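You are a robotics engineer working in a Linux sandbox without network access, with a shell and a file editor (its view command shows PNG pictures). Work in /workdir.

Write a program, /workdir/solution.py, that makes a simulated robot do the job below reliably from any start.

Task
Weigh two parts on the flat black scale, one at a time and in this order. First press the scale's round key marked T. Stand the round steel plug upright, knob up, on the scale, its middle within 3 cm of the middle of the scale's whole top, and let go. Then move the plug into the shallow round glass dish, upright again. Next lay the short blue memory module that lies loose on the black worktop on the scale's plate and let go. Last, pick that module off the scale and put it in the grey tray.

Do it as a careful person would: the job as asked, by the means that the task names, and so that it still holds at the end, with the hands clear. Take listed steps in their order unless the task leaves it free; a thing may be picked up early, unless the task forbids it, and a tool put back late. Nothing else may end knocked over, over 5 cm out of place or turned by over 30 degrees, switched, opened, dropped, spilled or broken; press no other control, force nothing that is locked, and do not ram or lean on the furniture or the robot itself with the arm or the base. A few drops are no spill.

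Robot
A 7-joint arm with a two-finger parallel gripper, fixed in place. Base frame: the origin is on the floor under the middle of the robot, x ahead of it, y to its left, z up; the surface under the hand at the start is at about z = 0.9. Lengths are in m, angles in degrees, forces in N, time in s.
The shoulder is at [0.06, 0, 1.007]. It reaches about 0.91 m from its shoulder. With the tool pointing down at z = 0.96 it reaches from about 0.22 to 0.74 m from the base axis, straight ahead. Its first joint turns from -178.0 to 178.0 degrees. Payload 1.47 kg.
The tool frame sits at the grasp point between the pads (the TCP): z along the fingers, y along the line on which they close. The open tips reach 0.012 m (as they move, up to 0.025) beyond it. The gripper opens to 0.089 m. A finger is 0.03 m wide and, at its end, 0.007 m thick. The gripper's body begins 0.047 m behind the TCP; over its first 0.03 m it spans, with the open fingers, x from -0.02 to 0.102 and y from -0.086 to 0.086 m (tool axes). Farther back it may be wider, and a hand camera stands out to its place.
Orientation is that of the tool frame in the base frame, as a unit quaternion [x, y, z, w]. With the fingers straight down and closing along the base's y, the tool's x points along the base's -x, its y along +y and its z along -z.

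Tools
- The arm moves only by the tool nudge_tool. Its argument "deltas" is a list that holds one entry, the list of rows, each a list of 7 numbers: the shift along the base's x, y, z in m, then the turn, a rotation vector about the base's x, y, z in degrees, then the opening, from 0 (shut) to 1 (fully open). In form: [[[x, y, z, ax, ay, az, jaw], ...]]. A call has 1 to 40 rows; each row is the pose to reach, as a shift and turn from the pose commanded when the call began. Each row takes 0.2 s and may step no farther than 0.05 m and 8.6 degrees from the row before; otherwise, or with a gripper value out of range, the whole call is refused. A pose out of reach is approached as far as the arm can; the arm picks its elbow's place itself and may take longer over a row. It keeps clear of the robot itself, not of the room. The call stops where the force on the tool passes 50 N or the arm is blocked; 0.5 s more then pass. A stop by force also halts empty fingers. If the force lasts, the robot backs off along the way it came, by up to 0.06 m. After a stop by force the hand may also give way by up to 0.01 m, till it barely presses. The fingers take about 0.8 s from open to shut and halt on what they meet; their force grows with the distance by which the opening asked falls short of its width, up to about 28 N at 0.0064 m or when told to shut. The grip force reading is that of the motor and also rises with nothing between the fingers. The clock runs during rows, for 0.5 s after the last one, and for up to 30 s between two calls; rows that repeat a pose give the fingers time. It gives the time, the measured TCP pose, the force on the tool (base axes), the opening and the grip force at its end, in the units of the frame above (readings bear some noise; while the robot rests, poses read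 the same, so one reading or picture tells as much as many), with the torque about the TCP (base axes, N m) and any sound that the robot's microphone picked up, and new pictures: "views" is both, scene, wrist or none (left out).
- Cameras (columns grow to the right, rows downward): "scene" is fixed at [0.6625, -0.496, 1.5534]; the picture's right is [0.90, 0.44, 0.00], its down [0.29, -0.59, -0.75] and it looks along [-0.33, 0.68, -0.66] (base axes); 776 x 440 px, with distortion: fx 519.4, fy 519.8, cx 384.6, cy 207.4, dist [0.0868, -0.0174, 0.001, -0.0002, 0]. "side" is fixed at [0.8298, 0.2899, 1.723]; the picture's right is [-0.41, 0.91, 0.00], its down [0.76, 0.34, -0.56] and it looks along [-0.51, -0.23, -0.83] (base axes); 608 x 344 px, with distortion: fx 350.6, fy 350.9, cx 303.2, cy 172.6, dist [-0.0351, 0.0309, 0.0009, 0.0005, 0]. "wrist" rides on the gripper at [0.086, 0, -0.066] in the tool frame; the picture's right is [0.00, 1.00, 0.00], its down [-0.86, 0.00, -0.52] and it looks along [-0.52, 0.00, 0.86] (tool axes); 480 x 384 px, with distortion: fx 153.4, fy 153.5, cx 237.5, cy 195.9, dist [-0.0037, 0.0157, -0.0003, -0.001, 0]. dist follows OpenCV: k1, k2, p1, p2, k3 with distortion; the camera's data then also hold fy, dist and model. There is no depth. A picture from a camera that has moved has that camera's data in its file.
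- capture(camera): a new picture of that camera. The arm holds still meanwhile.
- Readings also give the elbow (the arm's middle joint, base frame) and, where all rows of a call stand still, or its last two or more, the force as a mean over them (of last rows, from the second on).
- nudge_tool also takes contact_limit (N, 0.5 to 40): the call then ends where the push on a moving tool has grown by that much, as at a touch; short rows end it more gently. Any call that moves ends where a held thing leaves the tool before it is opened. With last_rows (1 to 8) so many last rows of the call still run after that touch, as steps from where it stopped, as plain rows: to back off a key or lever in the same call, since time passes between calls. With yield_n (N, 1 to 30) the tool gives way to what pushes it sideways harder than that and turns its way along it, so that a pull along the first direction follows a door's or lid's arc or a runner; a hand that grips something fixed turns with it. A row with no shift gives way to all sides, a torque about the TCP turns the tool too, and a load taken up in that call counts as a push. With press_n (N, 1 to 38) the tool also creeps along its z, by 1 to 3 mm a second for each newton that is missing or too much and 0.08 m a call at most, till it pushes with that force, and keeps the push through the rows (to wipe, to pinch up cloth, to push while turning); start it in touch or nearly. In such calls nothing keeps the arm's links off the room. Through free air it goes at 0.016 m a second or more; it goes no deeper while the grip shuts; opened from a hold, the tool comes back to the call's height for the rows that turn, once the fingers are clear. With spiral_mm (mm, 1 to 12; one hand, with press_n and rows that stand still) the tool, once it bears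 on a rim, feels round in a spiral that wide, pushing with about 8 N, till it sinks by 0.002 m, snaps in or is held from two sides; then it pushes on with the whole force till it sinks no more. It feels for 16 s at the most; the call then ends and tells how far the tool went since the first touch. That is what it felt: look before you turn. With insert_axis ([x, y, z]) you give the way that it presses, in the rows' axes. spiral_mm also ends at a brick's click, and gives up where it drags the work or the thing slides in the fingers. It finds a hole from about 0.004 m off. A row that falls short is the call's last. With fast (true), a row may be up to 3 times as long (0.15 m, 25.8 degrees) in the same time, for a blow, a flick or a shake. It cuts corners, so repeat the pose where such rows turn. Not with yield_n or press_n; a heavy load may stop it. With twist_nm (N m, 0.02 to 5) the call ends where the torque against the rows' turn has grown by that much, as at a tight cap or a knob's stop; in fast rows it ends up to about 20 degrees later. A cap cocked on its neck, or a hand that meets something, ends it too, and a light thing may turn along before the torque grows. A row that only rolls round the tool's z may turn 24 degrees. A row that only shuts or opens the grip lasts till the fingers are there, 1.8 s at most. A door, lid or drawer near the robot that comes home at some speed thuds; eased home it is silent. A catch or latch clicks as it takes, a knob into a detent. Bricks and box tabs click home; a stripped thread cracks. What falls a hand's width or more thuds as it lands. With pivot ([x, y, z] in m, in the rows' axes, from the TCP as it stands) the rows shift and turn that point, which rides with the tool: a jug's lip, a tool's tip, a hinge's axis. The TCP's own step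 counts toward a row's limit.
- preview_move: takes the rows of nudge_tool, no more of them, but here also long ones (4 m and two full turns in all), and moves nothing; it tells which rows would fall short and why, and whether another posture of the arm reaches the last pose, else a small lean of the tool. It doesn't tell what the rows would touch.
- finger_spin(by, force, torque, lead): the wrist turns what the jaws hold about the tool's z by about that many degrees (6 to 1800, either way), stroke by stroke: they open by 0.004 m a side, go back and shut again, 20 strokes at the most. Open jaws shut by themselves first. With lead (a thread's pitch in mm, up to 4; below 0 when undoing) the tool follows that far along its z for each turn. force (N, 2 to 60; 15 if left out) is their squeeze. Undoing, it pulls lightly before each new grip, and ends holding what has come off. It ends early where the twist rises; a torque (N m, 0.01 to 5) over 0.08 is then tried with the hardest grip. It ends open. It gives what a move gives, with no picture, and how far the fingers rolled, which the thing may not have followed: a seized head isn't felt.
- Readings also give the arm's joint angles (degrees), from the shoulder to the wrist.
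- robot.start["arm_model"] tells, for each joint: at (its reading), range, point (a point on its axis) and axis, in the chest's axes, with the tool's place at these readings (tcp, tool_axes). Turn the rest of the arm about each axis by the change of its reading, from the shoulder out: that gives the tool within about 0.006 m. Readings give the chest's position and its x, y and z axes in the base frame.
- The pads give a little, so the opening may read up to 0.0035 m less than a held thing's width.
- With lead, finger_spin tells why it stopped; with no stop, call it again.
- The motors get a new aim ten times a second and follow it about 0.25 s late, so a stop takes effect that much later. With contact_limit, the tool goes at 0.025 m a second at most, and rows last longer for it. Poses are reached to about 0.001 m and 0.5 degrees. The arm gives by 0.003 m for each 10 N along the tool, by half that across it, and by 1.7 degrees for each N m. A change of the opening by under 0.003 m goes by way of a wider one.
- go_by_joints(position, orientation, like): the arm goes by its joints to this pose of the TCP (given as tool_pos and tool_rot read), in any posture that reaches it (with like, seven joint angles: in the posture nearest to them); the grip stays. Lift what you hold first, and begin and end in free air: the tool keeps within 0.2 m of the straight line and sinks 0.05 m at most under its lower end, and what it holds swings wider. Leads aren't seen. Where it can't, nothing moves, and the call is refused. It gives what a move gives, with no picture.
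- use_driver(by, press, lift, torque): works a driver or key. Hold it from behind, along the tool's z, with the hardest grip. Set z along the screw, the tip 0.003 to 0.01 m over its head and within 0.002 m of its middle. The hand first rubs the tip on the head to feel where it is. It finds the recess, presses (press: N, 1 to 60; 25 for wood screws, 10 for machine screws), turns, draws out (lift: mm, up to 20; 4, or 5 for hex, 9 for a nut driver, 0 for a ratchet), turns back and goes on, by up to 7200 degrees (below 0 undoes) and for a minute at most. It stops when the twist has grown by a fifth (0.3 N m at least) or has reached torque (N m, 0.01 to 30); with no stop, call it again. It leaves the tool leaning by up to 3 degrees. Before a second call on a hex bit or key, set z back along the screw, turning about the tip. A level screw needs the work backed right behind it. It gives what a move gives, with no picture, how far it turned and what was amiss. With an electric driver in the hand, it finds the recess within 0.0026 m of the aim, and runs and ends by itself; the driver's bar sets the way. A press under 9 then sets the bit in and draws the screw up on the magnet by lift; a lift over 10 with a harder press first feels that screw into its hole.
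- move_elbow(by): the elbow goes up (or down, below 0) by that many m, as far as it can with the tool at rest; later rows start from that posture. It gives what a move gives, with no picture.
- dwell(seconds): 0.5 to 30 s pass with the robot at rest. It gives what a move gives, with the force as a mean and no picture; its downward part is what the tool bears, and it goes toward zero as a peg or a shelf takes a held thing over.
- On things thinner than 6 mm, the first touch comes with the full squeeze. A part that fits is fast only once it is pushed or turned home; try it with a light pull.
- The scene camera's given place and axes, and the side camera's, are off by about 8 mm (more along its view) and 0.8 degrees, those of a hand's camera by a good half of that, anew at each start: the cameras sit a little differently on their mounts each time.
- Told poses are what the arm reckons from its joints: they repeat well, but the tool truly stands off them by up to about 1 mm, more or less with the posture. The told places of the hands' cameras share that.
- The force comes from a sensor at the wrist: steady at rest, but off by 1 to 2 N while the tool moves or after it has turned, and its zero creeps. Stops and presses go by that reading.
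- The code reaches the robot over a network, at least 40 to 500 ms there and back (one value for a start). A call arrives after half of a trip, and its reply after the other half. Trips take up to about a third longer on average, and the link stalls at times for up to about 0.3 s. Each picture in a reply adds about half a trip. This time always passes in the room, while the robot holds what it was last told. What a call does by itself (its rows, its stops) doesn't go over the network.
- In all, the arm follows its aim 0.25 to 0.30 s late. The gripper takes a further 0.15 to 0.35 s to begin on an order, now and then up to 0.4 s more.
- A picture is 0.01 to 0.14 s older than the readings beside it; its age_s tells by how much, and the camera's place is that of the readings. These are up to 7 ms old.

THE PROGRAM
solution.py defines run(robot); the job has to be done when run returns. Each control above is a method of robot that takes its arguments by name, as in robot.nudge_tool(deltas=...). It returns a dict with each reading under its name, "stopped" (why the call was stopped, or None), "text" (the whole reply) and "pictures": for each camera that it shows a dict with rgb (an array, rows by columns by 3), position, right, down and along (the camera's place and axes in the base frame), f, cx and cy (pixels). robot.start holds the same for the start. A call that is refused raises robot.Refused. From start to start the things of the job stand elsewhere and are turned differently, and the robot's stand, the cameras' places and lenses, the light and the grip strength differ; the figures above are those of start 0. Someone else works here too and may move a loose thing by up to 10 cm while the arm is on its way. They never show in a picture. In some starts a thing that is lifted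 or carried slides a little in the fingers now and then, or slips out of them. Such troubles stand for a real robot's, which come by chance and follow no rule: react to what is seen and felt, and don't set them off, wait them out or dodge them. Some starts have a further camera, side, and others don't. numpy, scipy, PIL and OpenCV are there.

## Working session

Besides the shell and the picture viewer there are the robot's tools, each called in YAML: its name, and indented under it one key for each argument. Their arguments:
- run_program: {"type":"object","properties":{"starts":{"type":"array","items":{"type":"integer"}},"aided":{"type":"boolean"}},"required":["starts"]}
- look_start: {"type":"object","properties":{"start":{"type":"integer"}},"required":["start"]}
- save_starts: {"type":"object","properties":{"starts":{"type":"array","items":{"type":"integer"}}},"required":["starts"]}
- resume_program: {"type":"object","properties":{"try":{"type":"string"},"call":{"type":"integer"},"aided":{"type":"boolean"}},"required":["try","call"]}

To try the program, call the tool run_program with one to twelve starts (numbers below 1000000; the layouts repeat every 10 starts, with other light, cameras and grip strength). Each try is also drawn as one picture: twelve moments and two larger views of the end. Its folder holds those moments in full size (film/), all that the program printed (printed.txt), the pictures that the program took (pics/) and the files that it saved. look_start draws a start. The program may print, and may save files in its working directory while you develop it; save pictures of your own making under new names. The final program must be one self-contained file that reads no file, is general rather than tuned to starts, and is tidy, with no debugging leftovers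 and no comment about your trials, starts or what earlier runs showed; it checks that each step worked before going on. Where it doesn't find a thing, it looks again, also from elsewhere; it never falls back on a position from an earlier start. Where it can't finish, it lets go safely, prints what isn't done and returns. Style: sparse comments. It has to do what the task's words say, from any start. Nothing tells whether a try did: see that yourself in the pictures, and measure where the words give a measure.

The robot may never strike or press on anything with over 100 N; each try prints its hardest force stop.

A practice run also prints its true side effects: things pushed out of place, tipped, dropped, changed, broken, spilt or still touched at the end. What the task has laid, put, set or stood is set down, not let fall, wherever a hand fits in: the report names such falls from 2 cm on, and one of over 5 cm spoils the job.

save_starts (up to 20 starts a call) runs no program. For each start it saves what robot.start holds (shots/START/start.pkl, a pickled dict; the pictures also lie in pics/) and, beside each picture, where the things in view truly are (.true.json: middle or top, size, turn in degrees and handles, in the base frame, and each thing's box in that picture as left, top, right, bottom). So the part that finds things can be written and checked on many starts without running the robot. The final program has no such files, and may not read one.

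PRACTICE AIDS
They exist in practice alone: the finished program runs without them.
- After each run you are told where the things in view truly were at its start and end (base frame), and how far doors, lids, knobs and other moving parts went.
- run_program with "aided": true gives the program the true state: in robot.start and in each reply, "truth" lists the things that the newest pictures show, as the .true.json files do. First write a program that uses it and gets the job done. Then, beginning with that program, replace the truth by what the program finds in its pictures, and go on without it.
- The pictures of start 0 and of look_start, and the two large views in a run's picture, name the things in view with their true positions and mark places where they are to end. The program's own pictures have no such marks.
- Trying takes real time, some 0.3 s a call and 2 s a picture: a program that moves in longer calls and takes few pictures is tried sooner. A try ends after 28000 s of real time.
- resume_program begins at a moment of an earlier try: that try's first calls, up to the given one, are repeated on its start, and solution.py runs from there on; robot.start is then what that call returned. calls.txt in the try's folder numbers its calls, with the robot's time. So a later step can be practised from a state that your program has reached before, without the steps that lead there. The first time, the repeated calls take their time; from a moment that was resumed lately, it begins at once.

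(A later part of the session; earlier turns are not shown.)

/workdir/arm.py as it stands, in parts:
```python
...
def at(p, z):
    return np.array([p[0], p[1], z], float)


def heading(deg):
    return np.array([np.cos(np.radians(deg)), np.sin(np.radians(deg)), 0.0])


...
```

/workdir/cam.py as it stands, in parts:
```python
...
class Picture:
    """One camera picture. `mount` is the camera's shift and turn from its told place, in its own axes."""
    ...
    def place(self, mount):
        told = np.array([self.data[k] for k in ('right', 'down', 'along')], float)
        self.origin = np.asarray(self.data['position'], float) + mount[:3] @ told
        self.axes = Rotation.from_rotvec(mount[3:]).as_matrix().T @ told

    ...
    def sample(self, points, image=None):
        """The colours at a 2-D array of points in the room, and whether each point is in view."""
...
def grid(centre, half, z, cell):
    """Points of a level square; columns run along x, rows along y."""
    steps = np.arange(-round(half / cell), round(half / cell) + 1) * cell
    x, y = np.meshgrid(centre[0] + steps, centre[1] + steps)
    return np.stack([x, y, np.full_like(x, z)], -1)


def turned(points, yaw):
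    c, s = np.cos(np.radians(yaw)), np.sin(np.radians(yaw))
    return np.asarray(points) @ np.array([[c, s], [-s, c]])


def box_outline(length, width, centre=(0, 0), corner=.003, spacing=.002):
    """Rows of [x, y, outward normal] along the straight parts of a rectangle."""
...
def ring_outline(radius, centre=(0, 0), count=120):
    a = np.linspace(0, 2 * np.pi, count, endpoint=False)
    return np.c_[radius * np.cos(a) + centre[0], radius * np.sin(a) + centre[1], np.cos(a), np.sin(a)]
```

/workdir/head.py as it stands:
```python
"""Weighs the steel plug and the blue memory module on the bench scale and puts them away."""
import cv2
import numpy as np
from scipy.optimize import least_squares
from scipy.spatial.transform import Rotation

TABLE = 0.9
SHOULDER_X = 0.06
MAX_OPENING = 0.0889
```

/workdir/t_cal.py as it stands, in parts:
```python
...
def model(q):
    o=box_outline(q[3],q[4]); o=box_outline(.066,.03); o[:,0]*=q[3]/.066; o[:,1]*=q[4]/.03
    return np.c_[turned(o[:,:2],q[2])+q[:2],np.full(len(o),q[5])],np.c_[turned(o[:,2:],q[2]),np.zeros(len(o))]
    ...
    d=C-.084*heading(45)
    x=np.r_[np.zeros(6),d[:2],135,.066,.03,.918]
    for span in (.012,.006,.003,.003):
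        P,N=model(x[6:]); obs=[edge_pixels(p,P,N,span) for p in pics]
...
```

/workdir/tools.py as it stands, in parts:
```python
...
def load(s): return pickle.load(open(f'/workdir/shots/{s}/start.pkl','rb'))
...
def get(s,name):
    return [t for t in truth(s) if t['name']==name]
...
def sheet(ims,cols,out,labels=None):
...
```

```bash
cd /workdir; cat > t0.py <<'E'
from tools import *
exec(open('head.py').read()+open('arm.py').read()+open('cam.py').read())
ims=[]
for s in (1,3,5):
    L=pickle.load(open(f'runs/006_start{s}/log.pkl','rb'))
    l=[l for l in L if l['tag']=='scale'][0]; C=l['truth']['bench scale pan']['c']-.019*heading(45)
    g=grid((0,0),.125,.918,.0005); g[...,:2]=turned(g[...,:2],45)+C[:2]
    c,ok=Picture(l['cam'],None,l['opening']).sample(g); c=c*(.5+.5*ok[...,None])*1.5
    c[::40,::4]=255; c[::4,::40]=255
    ims.append(c); K=l['truth']['bench scale tare button']['c']; print(turned(K[:2]-C[:2],-45), l['truth'].get('bench scale',{}).get('c'),C)
sheet(ims,3,'v/a.png')
E
python3 t0.py
```

```text
[-0.0856518  -0.05515433] [0.636 0.071 0.909] [0.63556497 0.07056497 0.918     ]
[-0.08423759 -0.05515433] [0.672 0.036 0.909] [0.67056497 0.03456497 0.918     ]
[-0.0856518  -0.05515433] [ 0.601 -0.035  0.909] [ 0.60056497 -0.03543503  0.918     ]
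```

View /workdir/v/a.png

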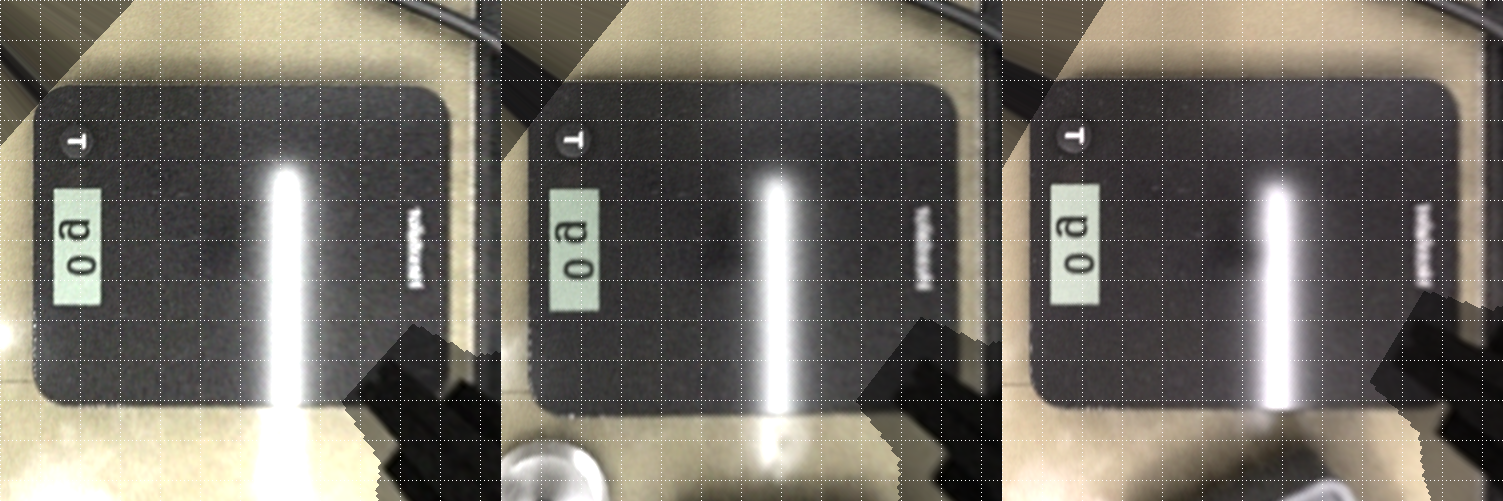

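```bash
cd /workdir; sed -i 's/o=box_outline(q\[3\],q\[4\]); //; s/\.066,\.03)/.06,.025)/; s/q\[3\]\/\.066/q[3]\/.06/; s/q\[4\]\/\.03/q[4]\/.025/; s/135,\.066,\.03,/135,.06,.025,/; s/for span in (.012,.006,.003,.003)/for span in (.009,.005,.003,.003)/' t_cal.py; python3 t_cal.py | sed 's/np.float64//g'
```

```text
0 mount [-1.2 -1.5 -6.5] [-0.23  0.01 -0.02] disp-C [ -1.1 -84.2] disp-K [-55.6   0.7] 135.09 [ 60.95  24.73 917.99] mad 0.143 [(0.13), (0.16), (0.16), (0.15), (0.13), (0.14)]
1 mount [-2.5  4.9 -6.6] [-0.3  0.   0.1] disp-C [  0.9 -85.4] disp-K [-54.3   0.3] 135.13 [ 60.52  24.44 917.99] mad 0.112 [(0.09), (0.08), (0.13), (0.15), (0.1), (0.14)]
3 mount [-0.2  1.   0.5] [-0.5  -0.29 -0.56] disp-C [  0.4 -85.1] disp-K [-54.8  -0.9] 135.2 [ 60.61  24.57 917.99] mad 0.146 [(0.1), (0.16), (0.19), (0.15), (0.2), (0.13)]
4 mount [ 1.  -1.6 -0.3] [-0.05 -0.04 -0.36] disp-C [ -0.4 -84.5] disp-K [-55.6  -0.3] 135.22 [ 60.82  24.72 917.98] mad 0.207 [(0.15), (0.26), (0.26), (0.21), (0.17), (0.21)]
5 mount [0.2 5.1 0.5] [-0.03  0.09  0.21] disp-C [ -0.5 -85.5] disp-K [-55.7   0.1] 134.95 [ 60.79  24.61 918.  ] mad 0.125 [(0.12), (0.21), (0.21), (0.09), (0.11), (0.11)]
6 mount [-0.2  0.1  6.1] [-0.14  0.22  0.17] disp-C [ -0.8 -85.6] disp-K [-55.9  -1.4] 135.1 [ 60.2  24.3 918. ] mad 0.122 [(0.1), (0.1), (0.14), (0.17), (0.19), (0.08)]
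```

```bash
cd /workdir
cat > t0.py <<'E'
from tools import *
exec(open('head.py').read()+open('arm.py').read()+open('cam.py').read())
M=pickle.load(open('mounts.pkl','rb'))
def top(s,tag,k,name,z,half,gain=1.3):
    L=pickle.load(open(f'runs/006_start{s}/log.pkl','rb'))
    l=[l for l in L if l['tag']==tag][k]; t=l['truth'][name]
    g=grid((0,0),half,z,half/190); g[...,:2]=turned(g[...,:2],t['yaw'])+t['c'][:2]
    c,ok=Picture(l['cam'],M[s],l['opening']).sample(g); c=c*(.5+.5*ok[...,None])*gain
    n=int(round(.01/(half/190))); c[190%n::n,::6]=255; c[::6,190%n::n]=255
    return c
m='laptop memory module'
ims=[top(1,'module',1,m,.906,.0475),top(5,'module_on',1,m,.921,.0475),top(3,'module_on',3,m,.907,.0475),top(0,'module',1,m,.906,.0475,1),
top(1,'plug',1,'plug',.902,.0475,1),top(5,'held',0,'plug',.946,.0475),top(0,'dish_held',0,'glass dish',.915,.0475,1),top(5,'dish_held',0,'glass dish',.915,.0475),
top(5,'indish',0,'plug',.906,.0475),top(0,'indish',0,'plug',.906,.0475,1),top(1,'tray',0,'laptop tray',.932,.11875,1),top(5,'tray_held',0,'laptop tray',.932,.11875)]
sheet(ims,4,'v/a.png')
E
python3 t0.py
```

```text
(no output)
```

View /workdir/v/a.png

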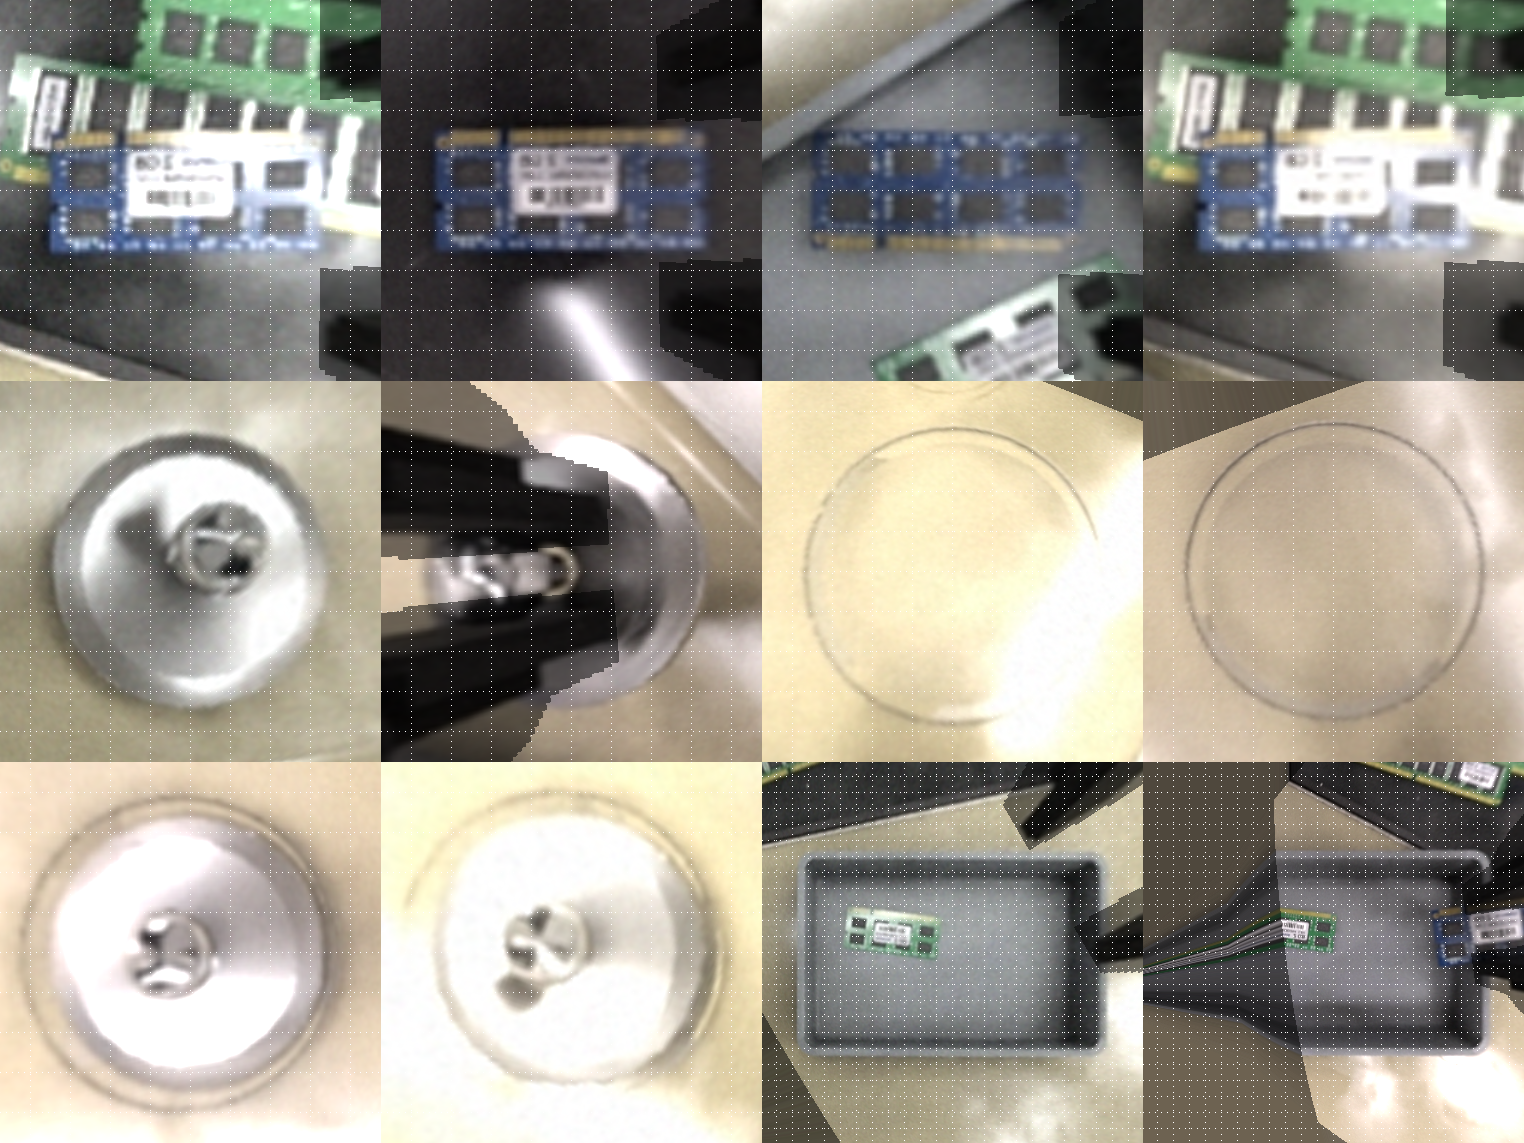

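```bash
cd /workdir
cat > vision.py <<'E'

# ---------------------------------------------------------------- finding things

def blur(image, sigma):
    return cv2.GaussianBlur(image, (0, 0), sigma)


def ramp(value, low, high):
    return np.clip((value - low) / (high - low), 0, 1)


def band_mean(image, seen, inner, outer, cell):
    """At each place, the mean of the image over the ring between two radii."""
    r = np.hypot(*grid((0, 0), outer, 0, cell)[..., :2].T)
    kernel = ((r >= inner) & (r <= outer)).astype(np.float32)
    weight = seen.astype(np.float32)
    return cv2.filter2D(image * weight, -1, kernel) / (cv2.filter2D(weight, -1, kernel) + .02 * kernel.sum())


def brightness(rgb):
    return np.log(np.maximum(rgb.mean(-1), 0) + 12)


def yellowness(rgb):
    return (rgb[..., :2].mean(-1) - rgb[..., 2]) / (np.maximum(rgb.mean(-1), 0) + 15)


def blueness(rgb):
    return (rgb[..., 2] - rgb[..., :2].max(-1)) / (np.maximum(rgb.mean(-1), 0) + 25)


def edge_field(rgb, seen, sharpness):
    """Edge direction as a complex number of doubled angle; its size is near 1 on any clean edge or line."""
    grey = rgb.mean(-1)
    layers = np.dstack([grey, 1.5 * (rgb[..., 2] - grey), 1.5 * (rgb[..., 0] - rgb[..., 1])]) / np.sqrt(
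        np.maximum(blur(grey, 3 * sharpness), 0) + 20)[..., None]
    layers = blur(layers, .7 * sharpness)
    gx, gy = cv2.Sobel(layers, -1, 1, 0), cv2.Sobel(layers, -1, 0, 1)
    seen = cv2.erode(seen.astype(np.uint8), np.ones((3, 3), np.uint8), iterations=int(sharpness + 1))
    parts = np.dstack([(gx * gx - gy * gy).sum(-1), 2 * (gx * gy).sum(-1), (gx * gx + gy * gy).sum(-1)])
    real, imag, energy = cv2.split(blur(parts * seen[..., None], .8 * sharpness))
    noise = np.percentile(energy[seen > 0], 25) if seen.any() else 1.0
    return 1.4 * (real + 1j * imag) / (energy + blur(energy, 3 * sharpness) + 2 * noise + 1e-4)


def scale_colours(rgb, seen, cell):
    light = brightness(rgb)
    return ramp(band_mean(light, seen, 0, .012, cell) - band_mean(light, seen, .034, .044, cell), 0, .3)


def plug_colours(rgb, seen, cell):
    inside = band_mean(yellowness(rgb), seen, .012, .03, cell)
    around = band_mean(yellowness(rgb), seen, .04, .05, cell)
    shine = band_mean(brightness(rgb), seen, .012, .03, cell) - band_mean(brightness(rgb), seen, .04, .05, cell)
    return .4 + .6 * np.maximum(ramp(around - inside, .01, .07), ramp(shine, .1, .4))


def dish_colours(rgb, seen, cell):
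    inside = band_mean(yellowness(rgb), seen, 0, .028, cell)
    around = band_mean(yellowness(rgb), seen, .041, .05, cell)
    shade = band_mean(brightness(rgb), seen, 0, .028, cell) - band_mean(brightness(rgb), seen, .041, .05, cell)
    return 1 - .5 * np.maximum(ramp(around - inside, .08, .16), ramp(np.abs(shade), .4, .8))


def tray_colours(rgb, seen, cell):
    return ramp(band_mean(brightness(rgb), seen, 0, .05, cell), np.log(40), np.log(70))


def module_colours(rgb, seen, cell):
    blue = np.maximum(blueness(rgb), -.05)
    return ramp(band_mean(blue, seen, 0, .028, cell) - band_mean(blue, seen, .038, .05, cell), -.005, .04)


Shape = namedtuple('Shape', 'name parts turn colours good')
Found = namedtuple('Found', 'place yaw score')

# Parts are (height over what the thing stands on, outline); turn is the angle after which it repeats.
SCALE = Shape('scale', [(SCALE_HEIGHT, np.r_[box_outline(.22, .17, (DISPLAY_BACK, 0), .02, .005),
                                             box_outline(*DISPLAY_SIZE, spacing=.0015)])], 360, scale_colours, .3)
PLUG = Shape('plug', [(.002, ring_outline(PLUG_RADIUS)), (.006, ring_outline(.0275, count=50))], 0, plug_colours, .3)
DISH = Shape('dish', [(DISH_HEIGHT, ring_outline(.037))], 0, dish_colours, .3)
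TRAY = Shape('tray', [(.032, np.r_[box_outline(.19, .124, corner=.012, spacing=.004),
                                   box_outline(.181, .115, corner=.012, spacing=.004)])], 180, tray_colours, .3)
MODULE = Shape('module', [(.002, np.r_[
    box_outline(*MODULE_SIZE, spacing=.0015), [[x, -.0118, 0, 1] for x in np.linspace(-.03, .03, 24)],
    np.concatenate([box_outline(.0105, .0085, (x, y), .002, .003)
                    for x in (-.0245, .0245) for y in (-.0042, .0068)])])], 360, module_colours, .3)


def score_map(picture, shape, centre, half, base, cell, yaws):
    """How well the shape fits at each place of a level grid, and at which yaw."""
    layers = []
    for height, outline in shape.parts:
        points = grid(centre, half, base + height, cell)
        rgb, seen = picture.sample(points)
        if not layers:
            colours = shape.colours(rgb, seen, cell)
            size = next_fast_len(len(rgb) + int(np.abs(outline[:, :2]).max() * 1.2 / cell))
        pixel = (picture.origin[2] - base) / picture.data['f']
        field = edge_field(rgb, seen, max(.8, .7 * pixel / cell))
        layers.append((fft2(field.astype(np.complex64), (size, size)), outline))
    count = sum(len(outline) for _, outline in layers)
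    best = np.full(seen.shape, -1.0, np.float32)
    best_yaw = np.zeros(seen.shape, np.float32)
    for yaw in yaws:
        total = 0
        for spectrum, outline in layers:
            cells = np.rint(-turned(outline[:, :2], yaw) / cell).astype(int) % size
            kernel = np.zeros((size, size), np.complex64)
            np.add.at(kernel, (cells[:, 1], cells[:, 0]), (turned(outline[:, 2:], yaw) @ [1, -1j]) ** 2)
            total = total + spectrum * fft2(kernel)
        score = ifft2(total).real[:len(best), :len(best)] / count
        best_yaw[score > best] = yaw
        best = np.maximum(best, score)
    return best * colours, best_yaw


def all_yaws(shape, cell):
    extent = np.abs(shape.parts[0][1][:, :2]).max()
    return np.arange(0, shape.turn, np.degrees(2 * cell / extent)) if shape.turn else [0.0]


def peak(picture, shape, centre, half, base, cell, yaws):
    margin = np.abs(shape.parts[0][1][:, :2]).max() * 1.2 + .012
    score, yaw = score_map(picture, shape, centre, half + margin, base, cell, yaws)
    points = grid(centre, half + margin, base, cell)
    score[np.hypot(*(points[..., :2] - centre[:2]).T).T > half] = -1
    k = np.unravel_index(score.argmax(), score.shape)
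    return Found(points[k], float(yaw[k]), float(score[k]))


def find(picture, shape, near, within, bases):
    """The best fit of the shape near a place, standing on any of the given heights."""
    cell = .002 if shape in (SCALE, TRAY) else .001
    rough = max((peak(picture, shape, near, within, base, cell, all_yaws(shape, cell)) for base in bases),
                key=lambda f: f.score)
    yaws = rough.yaw + np.linspace(-3, 3, 9) if shape.turn else [0.0]
    return peak(picture, shape, rough.place, 3 * cell, rough.place[2], cell / 2, yaws)
E
cat > head.py <<'E'
"""Weighs the steel plug and the blue memory module on the bench scale and puts them away."""
from collections import namedtuple

import cv2
import numpy as np
from scipy.fft import fft2, ifft2, next_fast_len
from scipy.optimize import least_squares
from scipy.spatial.transform import Rotation

TABLE = 0.9
SHOULDER_X = 0.06
MAX_OPENING = 0.0889

SCALE_HEIGHT = 0.018
DISPLAY_SIZE = (0.0245, 0.0606)
DISPLAY_BACK = 0.085            # from the display to the middle of the scale's top
KEY_ASIDE = 0.055               # from the display to the T key
PLUG_RADIUS = 0.034
DISH_HEIGHT = 0.015
MODULE_SIZE = (0.068, 0.030)
E
sed -i 's/if shape in (SCALE, TRAY)/if shape is SCALE or shape is TRAY/' vision.py
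cat > t_vis.py <<'E'
from tools import *
import sys,time
exec(open('head.py').read()+open('arm.py').read()+open('cam.py').read()+open('vision.py').read())
M=pickle.load(open('mounts.pkl','rb'))
m='laptop memory module'
CASES={'plug':(PLUG,'plug'),'onscale':(PLUG,'plug'),'plug_on':(PLUG,'plug'),'indish':(PLUG,'plug'),'dish_held':(DISH,'glass dish'),'module':(MODULE,m),'module_on':(MODULE,m),'modscale':(MODULE,m),'intray':(MODULE,m),'slipped':(MODULE,m),'tray':(TRAY,'laptop tray'),'tray_held':(TRAY,'laptop tray'),'scale':(SCALE,'bench scale pan'),'scale_held':(SCALE,'bench scale pan')}
LL={s:pickle.load(open(f'runs/006_start{s}/log.pkl','rb')) for s in M}
for tag,(shape,name) in CASES.items():
    if len(sys.argv)>1 and shape.name not in sys.argv: continue
    out=[]; t0=time.time()
    for s,L in LL.items():
        for l in [l for l in L if l['tag']==tag][:2]:
            t=l['truth'][name]; c=t['c'].copy(); base=t.get('foot_top_z',[.9])[0]
            if shape is SCALE: c=c-.104*heading(45); t=dict(t,yaw=45)
            if shape is MODULE: base=c[2]-.0015
            p=Picture(l['cam'],M[s],l['opening'])
            f=find(p,shape,c+[.02,-.01,0],.12,[base])
            cell=.002 if shape in (SCALE,TRAY) else .001
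            sm,_=score_map(p,shape,c,.25,base,cell,all_yaws(shape,cell)); g=grid(c,.25,0,cell); sm[np.hypot(g[...,0]-c[0],g[...,1]-c[1])<(.045 if shape is MODULE else .02)]=0
            e=(f.place-c)[:2]*1000; dy=(f.yaw-t['yaw']+90)%180-90 if shape.turn else 0
            out.append(f"{s}:{f.score:.2f}/{sm.max():.2f} {np.linalg.norm(e):.1f}mm"+(f" {dy:.0f}d" if shape.turn else ''))
    print(tag,f'{time.time()-t0:.0f}s',' | '.join(out))
E
sed -i 's/if shape in (SCALE,TRAY)/if shape is SCALE or shape is TRAY/' t_vis.py; python3 t_vis.py
```

```text
plug 6s 0:0.72/0.46 1.5mm | 0:0.76/0.31 1.8mm | 1:0.68/0.39 0.5mm | 1:0.76/0.29 0.5mm | 3:0.78/0.26 0.5mm | 3:0.75/0.25 0.5mm | 4:0.72/0.37 1.0mm | 4:0.72/0.27 1.0mm | 5:0.76/0.43 1.1mm | 5:0.75/0.32 1.1mm | 6:0.74/0.31 1.6mm | 6:0.78/0.26 2.1mm
onscale 3s 0:0.69/0.24 1.8mm | 1:0.68/0.23 0.5mm | 3:0.75/0.23 0.7mm | 4:0.71/0.24 1.1mm | 5:0.77/0.28 1.0mm | 6:0.81/0.36 1.5mm
plug_on 5s 0:0.75/0.26 1.6mm | 0:0.70/0.19 2.2mm | 1:0.77/0.23 0.0mm | 1:0.80/0.22 0.5mm | 3:0.83/0.26 0.5mm | 3:0.78/0.22 0.0mm | 4:0.76/0.25 1.1mm | 4:0.71/0.20 1.6mm | 5:0.83/0.23 1.0mm | 5:0.78/0.22 1.5mm | 6:0.88/0.29 1.5mm | 6:0.81/0.22 1.6mm
indish 3s 0:0.65/0.22 1.1mm | 1:0.69/0.32 1.1mm | 3:0.71/0.29 1.0mm | 4:0.67/0.34 0.7mm | 5:0.76/0.28 1.1mm | 6:0.76/0.32 0.7mm
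dish_held 4s 0:0.61/0.23 1.1mm | 0:0.58/0.24 2.2mm | 1:0.77/0.32 2.0mm | 1:0.72/0.34 1.1mm | 3:0.76/0.31 1.0mm | 3:0.72/0.30 0.5mm | 4:0.70/0.23 0.7mm | 4:0.68/0.24 1.6mm | 5:0.80/0.27 1.1mm | 5:0.76/0.28 1.5mm | 6:0.79/0.26 1.1mm | 6:0.74/0.25 1.0mm
module 12s 0:0.47/0.15 0.7mm -1d | 0:0.48/0.14 0.7mm -1d | 1:0.49/0.21 1.0mm -1d | 1:0.51/0.21 1.0mm -1d | 3:0.50/0.18 1.0mm -1d | 3:0.52/0.20 1.1mm -1d | 4:0.44/0.18 0.7mm -1d | 4:0.50/0.21 0.7mm -1d | 5:0.52/0.24 1.1mm -1d | 5:0.54/0.23 1.0mm -1d | 6:0.44/0.10 2.0mm -1d | 6:0.42/0.10 2.0mm -1d
module_on 13s 0:0.63/0.22 1.1mm -0d | 0:0.67/0.20 0.5mm -0d | 1:0.63/0.26 1.0mm 0d | 1:0.62/0.30 1.0mm 0d | 3:0.63/0.19 1.6mm -1d | 3:0.68/0.26 2.1mm -1d | 4:0.64/0.21 0.0mm 0d | 4:0.65/0.20 0.7mm 1d | 5:0.65/0.22 0.0mm -0d | 5:0.68/0.27 0.0mm -0d | 6:0.53/0.11 1.1mm -1d | 6:0.65/0.11 1.1mm -1d
modscale 7s 0:0.63/0.21 0.5mm -0d | 1:0.59/0.24 1.0mm 0d | 3:0.59/0.20 1.8mm 0d | 4:0.60/0.20 0.5mm 0d | 5:0.62/0.21 0.0mm -0d | 6:0.52/0.11 1.5mm 0d
intray 6s 0:0.53/0.15 0.5mm 0d | 1:0.43/0.23 2.0mm -1d | 3:0.53/0.20 0.0mm -0d | 4:0.35/0.23 1.1mm 1d | 5:0.44/0.25 0.5mm -1d | 6:0.63/0.10 2.0mm 1d
slipped 5s 3:0.58/0.23 0.5mm 0d | 3:0.59/0.20 1.0mm 0d | 4:0.61/0.19 0.5mm 1d | 4:0.59/0.24 0.7mm 0d
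tray 2s 0:0.67/0.52 3.6mm 0d | 1:0.61/0.56 2.2mm 0d | 3:0.63/0.55 2.0mm 0d | 4:0.68/0.55 2.0mm -0d | 5:0.62/0.59 2.0mm -0d | 6:0.63/0.56 1.4mm 0d
tray_held 2s 0:0.38/0.36 4.0mm -0d | 1:0.41/0.32 2.2mm 0d | 3:0.41/0.38 2.2mm -0d | 4:0.38/0.28 2.0mm -1d | 5:0.31/0.35 28.2mm -0d | 6:0.39/0.31 2.2mm 1d
scale 13s 0:0.81/0.56 2.0mm -0d | 1:0.78/0.37 1.4mm 0d | 3:0.76/0.48 0.0mm -0d | 4:0.76/0.55 1.4mm 0d | 5:0.79/0.57 0.0mm -0d | 6:0.74/0.42 1.0mm -0d
scale_held 13s 0:0.40/0.31 1.0mm 0d | 1:0.41/0.31 1.4mm 0d | 3:0.22/0.29 5.7mm -2d | 4:0.16/0.29 13.5mm -4d | 5:0.20/0.31 106.3mm 63d | 6:0.18/0.30 9.2mm -3d
```

```bash
cd /workdir; ls -la; cat head.py arm.py
```

```text
total 104
drwxr-xr-x  7 agent agent  4096 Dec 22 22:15 .
drwxr-xr-x 22 root  root   4096 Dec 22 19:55 ..
-rw-r--r--  1 agent agent  4284 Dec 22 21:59 arm.py
-rw-r--r--  1 agent agent  3856 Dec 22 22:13 cam.py
-rw-r--r--  1 agent agent  6241 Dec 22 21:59 dev_collect.py
-rw-r--r--  1 agent agent  5695 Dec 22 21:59 exp_aided_ok.py
-rw-r--r--  1 agent agent   618 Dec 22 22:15 head.py
-rw-r--r--  1 agent agent   602 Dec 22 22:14 mounts.pkl
drwxr-xr-x  2 agent agent  4096 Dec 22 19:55 pics
drwxr-xr-x 12 agent agent  4096 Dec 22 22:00 runs
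drwxr-xr-x 22 agent agent  4096 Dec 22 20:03 shots
-rw-r--r--  1 agent agent 10787 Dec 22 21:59 solution.py
drwxr-xr-x  3 agent agent  4096 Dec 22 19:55 start0
-rw-r--r--  1 agent agent  1063 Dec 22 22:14 t0.py
-rw-r--r--  1 agent agent  2145 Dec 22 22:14 t_cal.py
-rw-r--r--  1 agent agent  1665 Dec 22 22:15 t_vis.py
-rw-r--r--  1 agent agent  1932 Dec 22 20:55 tools.py
drwxr-xr-x  2 agent agent  4096 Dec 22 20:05 v
-rw-r--r--  1 agent agent  6697 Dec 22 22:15 vision.py
"""Weighs the steel plug and the blue memory module on the bench scale and puts them away."""
from collections import namedtuple

import cv2
import numpy as np
from scipy.fft import fft2, ifft2, next_fast_len
from scipy.optimize import least_squares
from scipy.spatial.transform import Rotation

TABLE = 0.9
SHOULDER_X = 0.06
MAX_OPENING = 0.0889

SCALE_HEIGHT = 0.018
DISPLAY_SIZE = (0.0245, 0.0606)
DISPLAY_BACK = 0.085            # from the display to the middle of the scale's top
KEY_ASIDE = 0.055               # from the display to the T key
PLUG_RADIUS = 0.034
DISH_HEIGHT = 0.015
MODULE_SIZE = (0.068, 0.030)

# ---------------------------------------------------------------- the arm

class GiveUp(Exception):
    pass


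class Slipped(Exception):
    pass


def at(p, z):
    return np.array([p[0], p[1], z], float)


def heading(deg):
    return np.array([np.cos(np.radians(deg)), np.sin(np.radians(deg)), 0.0])


def azimuth(p):
    return np.degrees(np.arctan2(p[1], p[0] - SHOULDER_X))


def attitude(yaw, pitch=0.0, roll=0.0):
    """Fingers down, camera on the side opposite to heading(yaw); pitch raises the camera."""
    return Rotation.from_euler('ZYX', [yaw, 180 + pitch, roll], degrees=True)


def tip_reach(width):
    """How far the fingertips stand out beyond the TCP at this opening."""
    return np.interp(width, [0, .018, .03, .04, .049, .062, .071, .089],
                     [.0256, .026, .0258, .0252, .0243, .022, .0196, .0135])


class Arm:
    """A pose is [x, y, z, yaw, pitch, roll]; yaw runs on unwrapped, as the last joint does."""

    def __init__(self, robot):
        self.robot = robot
        self.reply = robot.start
        self.width = self.opening
        self.holding = False
        self.pose = self.measured(0.0)

    @property
    def opening(self):
        return self.reply['opening']

    @property
    def position(self):
        return np.array(self.reply['tool_pos'], float)

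    @property
    def rotation(self):
        return Rotation.from_quat(self.reply['tool_rot'])

    def measured(self, yaw):
        turn, pitch, roll = (attitude(yaw).inv() * self.rotation).as_euler('ZYX', degrees=True)
        return np.r_[self.position, yaw - turn, pitch, roll]

    def unwind(self, p, yaw):
        """Goes by the joints to a posture with the elbow up and the last joint mid-range."""
        az = azimuth(p)
        self.reply = self.robot.go_by_joints(position=list(map(float, p)),
                                             orientation=attitude(yaw).as_quat().tolist(),
                                             like=[float(az), -5, 0, 90, 0, 95, float(180 - yaw + az)])
        self.pose = self.measured(yaw)

    def follow(self, poses, width=None, picture=False, **options):
        """Runs through the poses; returns False if the robot stopped on the way."""
        if width is not None:
            self.width = width
        jaw = float(np.clip(self.width / MAX_OPENING, 0, 1))
        while len(poses):
            count = 1
            while count < min(40, len(poses)) and abs(poses[count][3] - self.pose[3]) < 160:
                count += 1
            part, poses = poses[:count], poses[count:]
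            back = attitude(*self.pose[3:]).inv()
            rows = [[*(q[:3] - self.pose[:3]), *(attitude(*q[3:]) * back).as_rotvec(degrees=True), jaw]
                    for q in part]
            if picture and not len(poses):
                options['views'] = 'wrist'
            self.reply = self.robot.nudge_tool(deltas=[np.array(rows).tolist()], **options)
            if self.reply['stopped']:
                self.pose = self.measured((self.pose[3] + part[-1][3]) / 2)
                if self.holding and 'left the' in self.reply['stopped']:
                    raise Slipped
                return False
            self.pose = np.array(part[-1], float)
        return True

    def move(self, pose=None, step=.035, rest=0, **options):
        pose = self.pose if pose is None else np.array(pose, float)
        change = pose - self.pose
        count = int(np.ceil(max(1, np.linalg.norm(change[:3]) / step, np.abs(change[3:]).sum() / 7.5)))
        poses = [self.pose + change * k / count for k in range(1, count + 1)]
        return self.follow(poses + [pose] * rest, **options)

    def shift(self, dz, **options):
        return self.move(self.pose + [0, 0, dz, 0, 0, 0], **options)

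    def touch(self, pose, force=2.5, step=.0006, **options):
        """Creeps toward the pose; returns whether something was met."""
        return not self.move(pose, step=step, contact_limit=force, **options)

    def tips(self):
        """Height of each fingertip's lowest edge, the one on the tool's +y side first."""
        w = self.opening
        return np.array([min(self.rotation.apply([0, side * (w / 2 + t), tip_reach(w)])[2] for t in (0, .007))
                         for side in (1, -1)]) + self.position[2]
```

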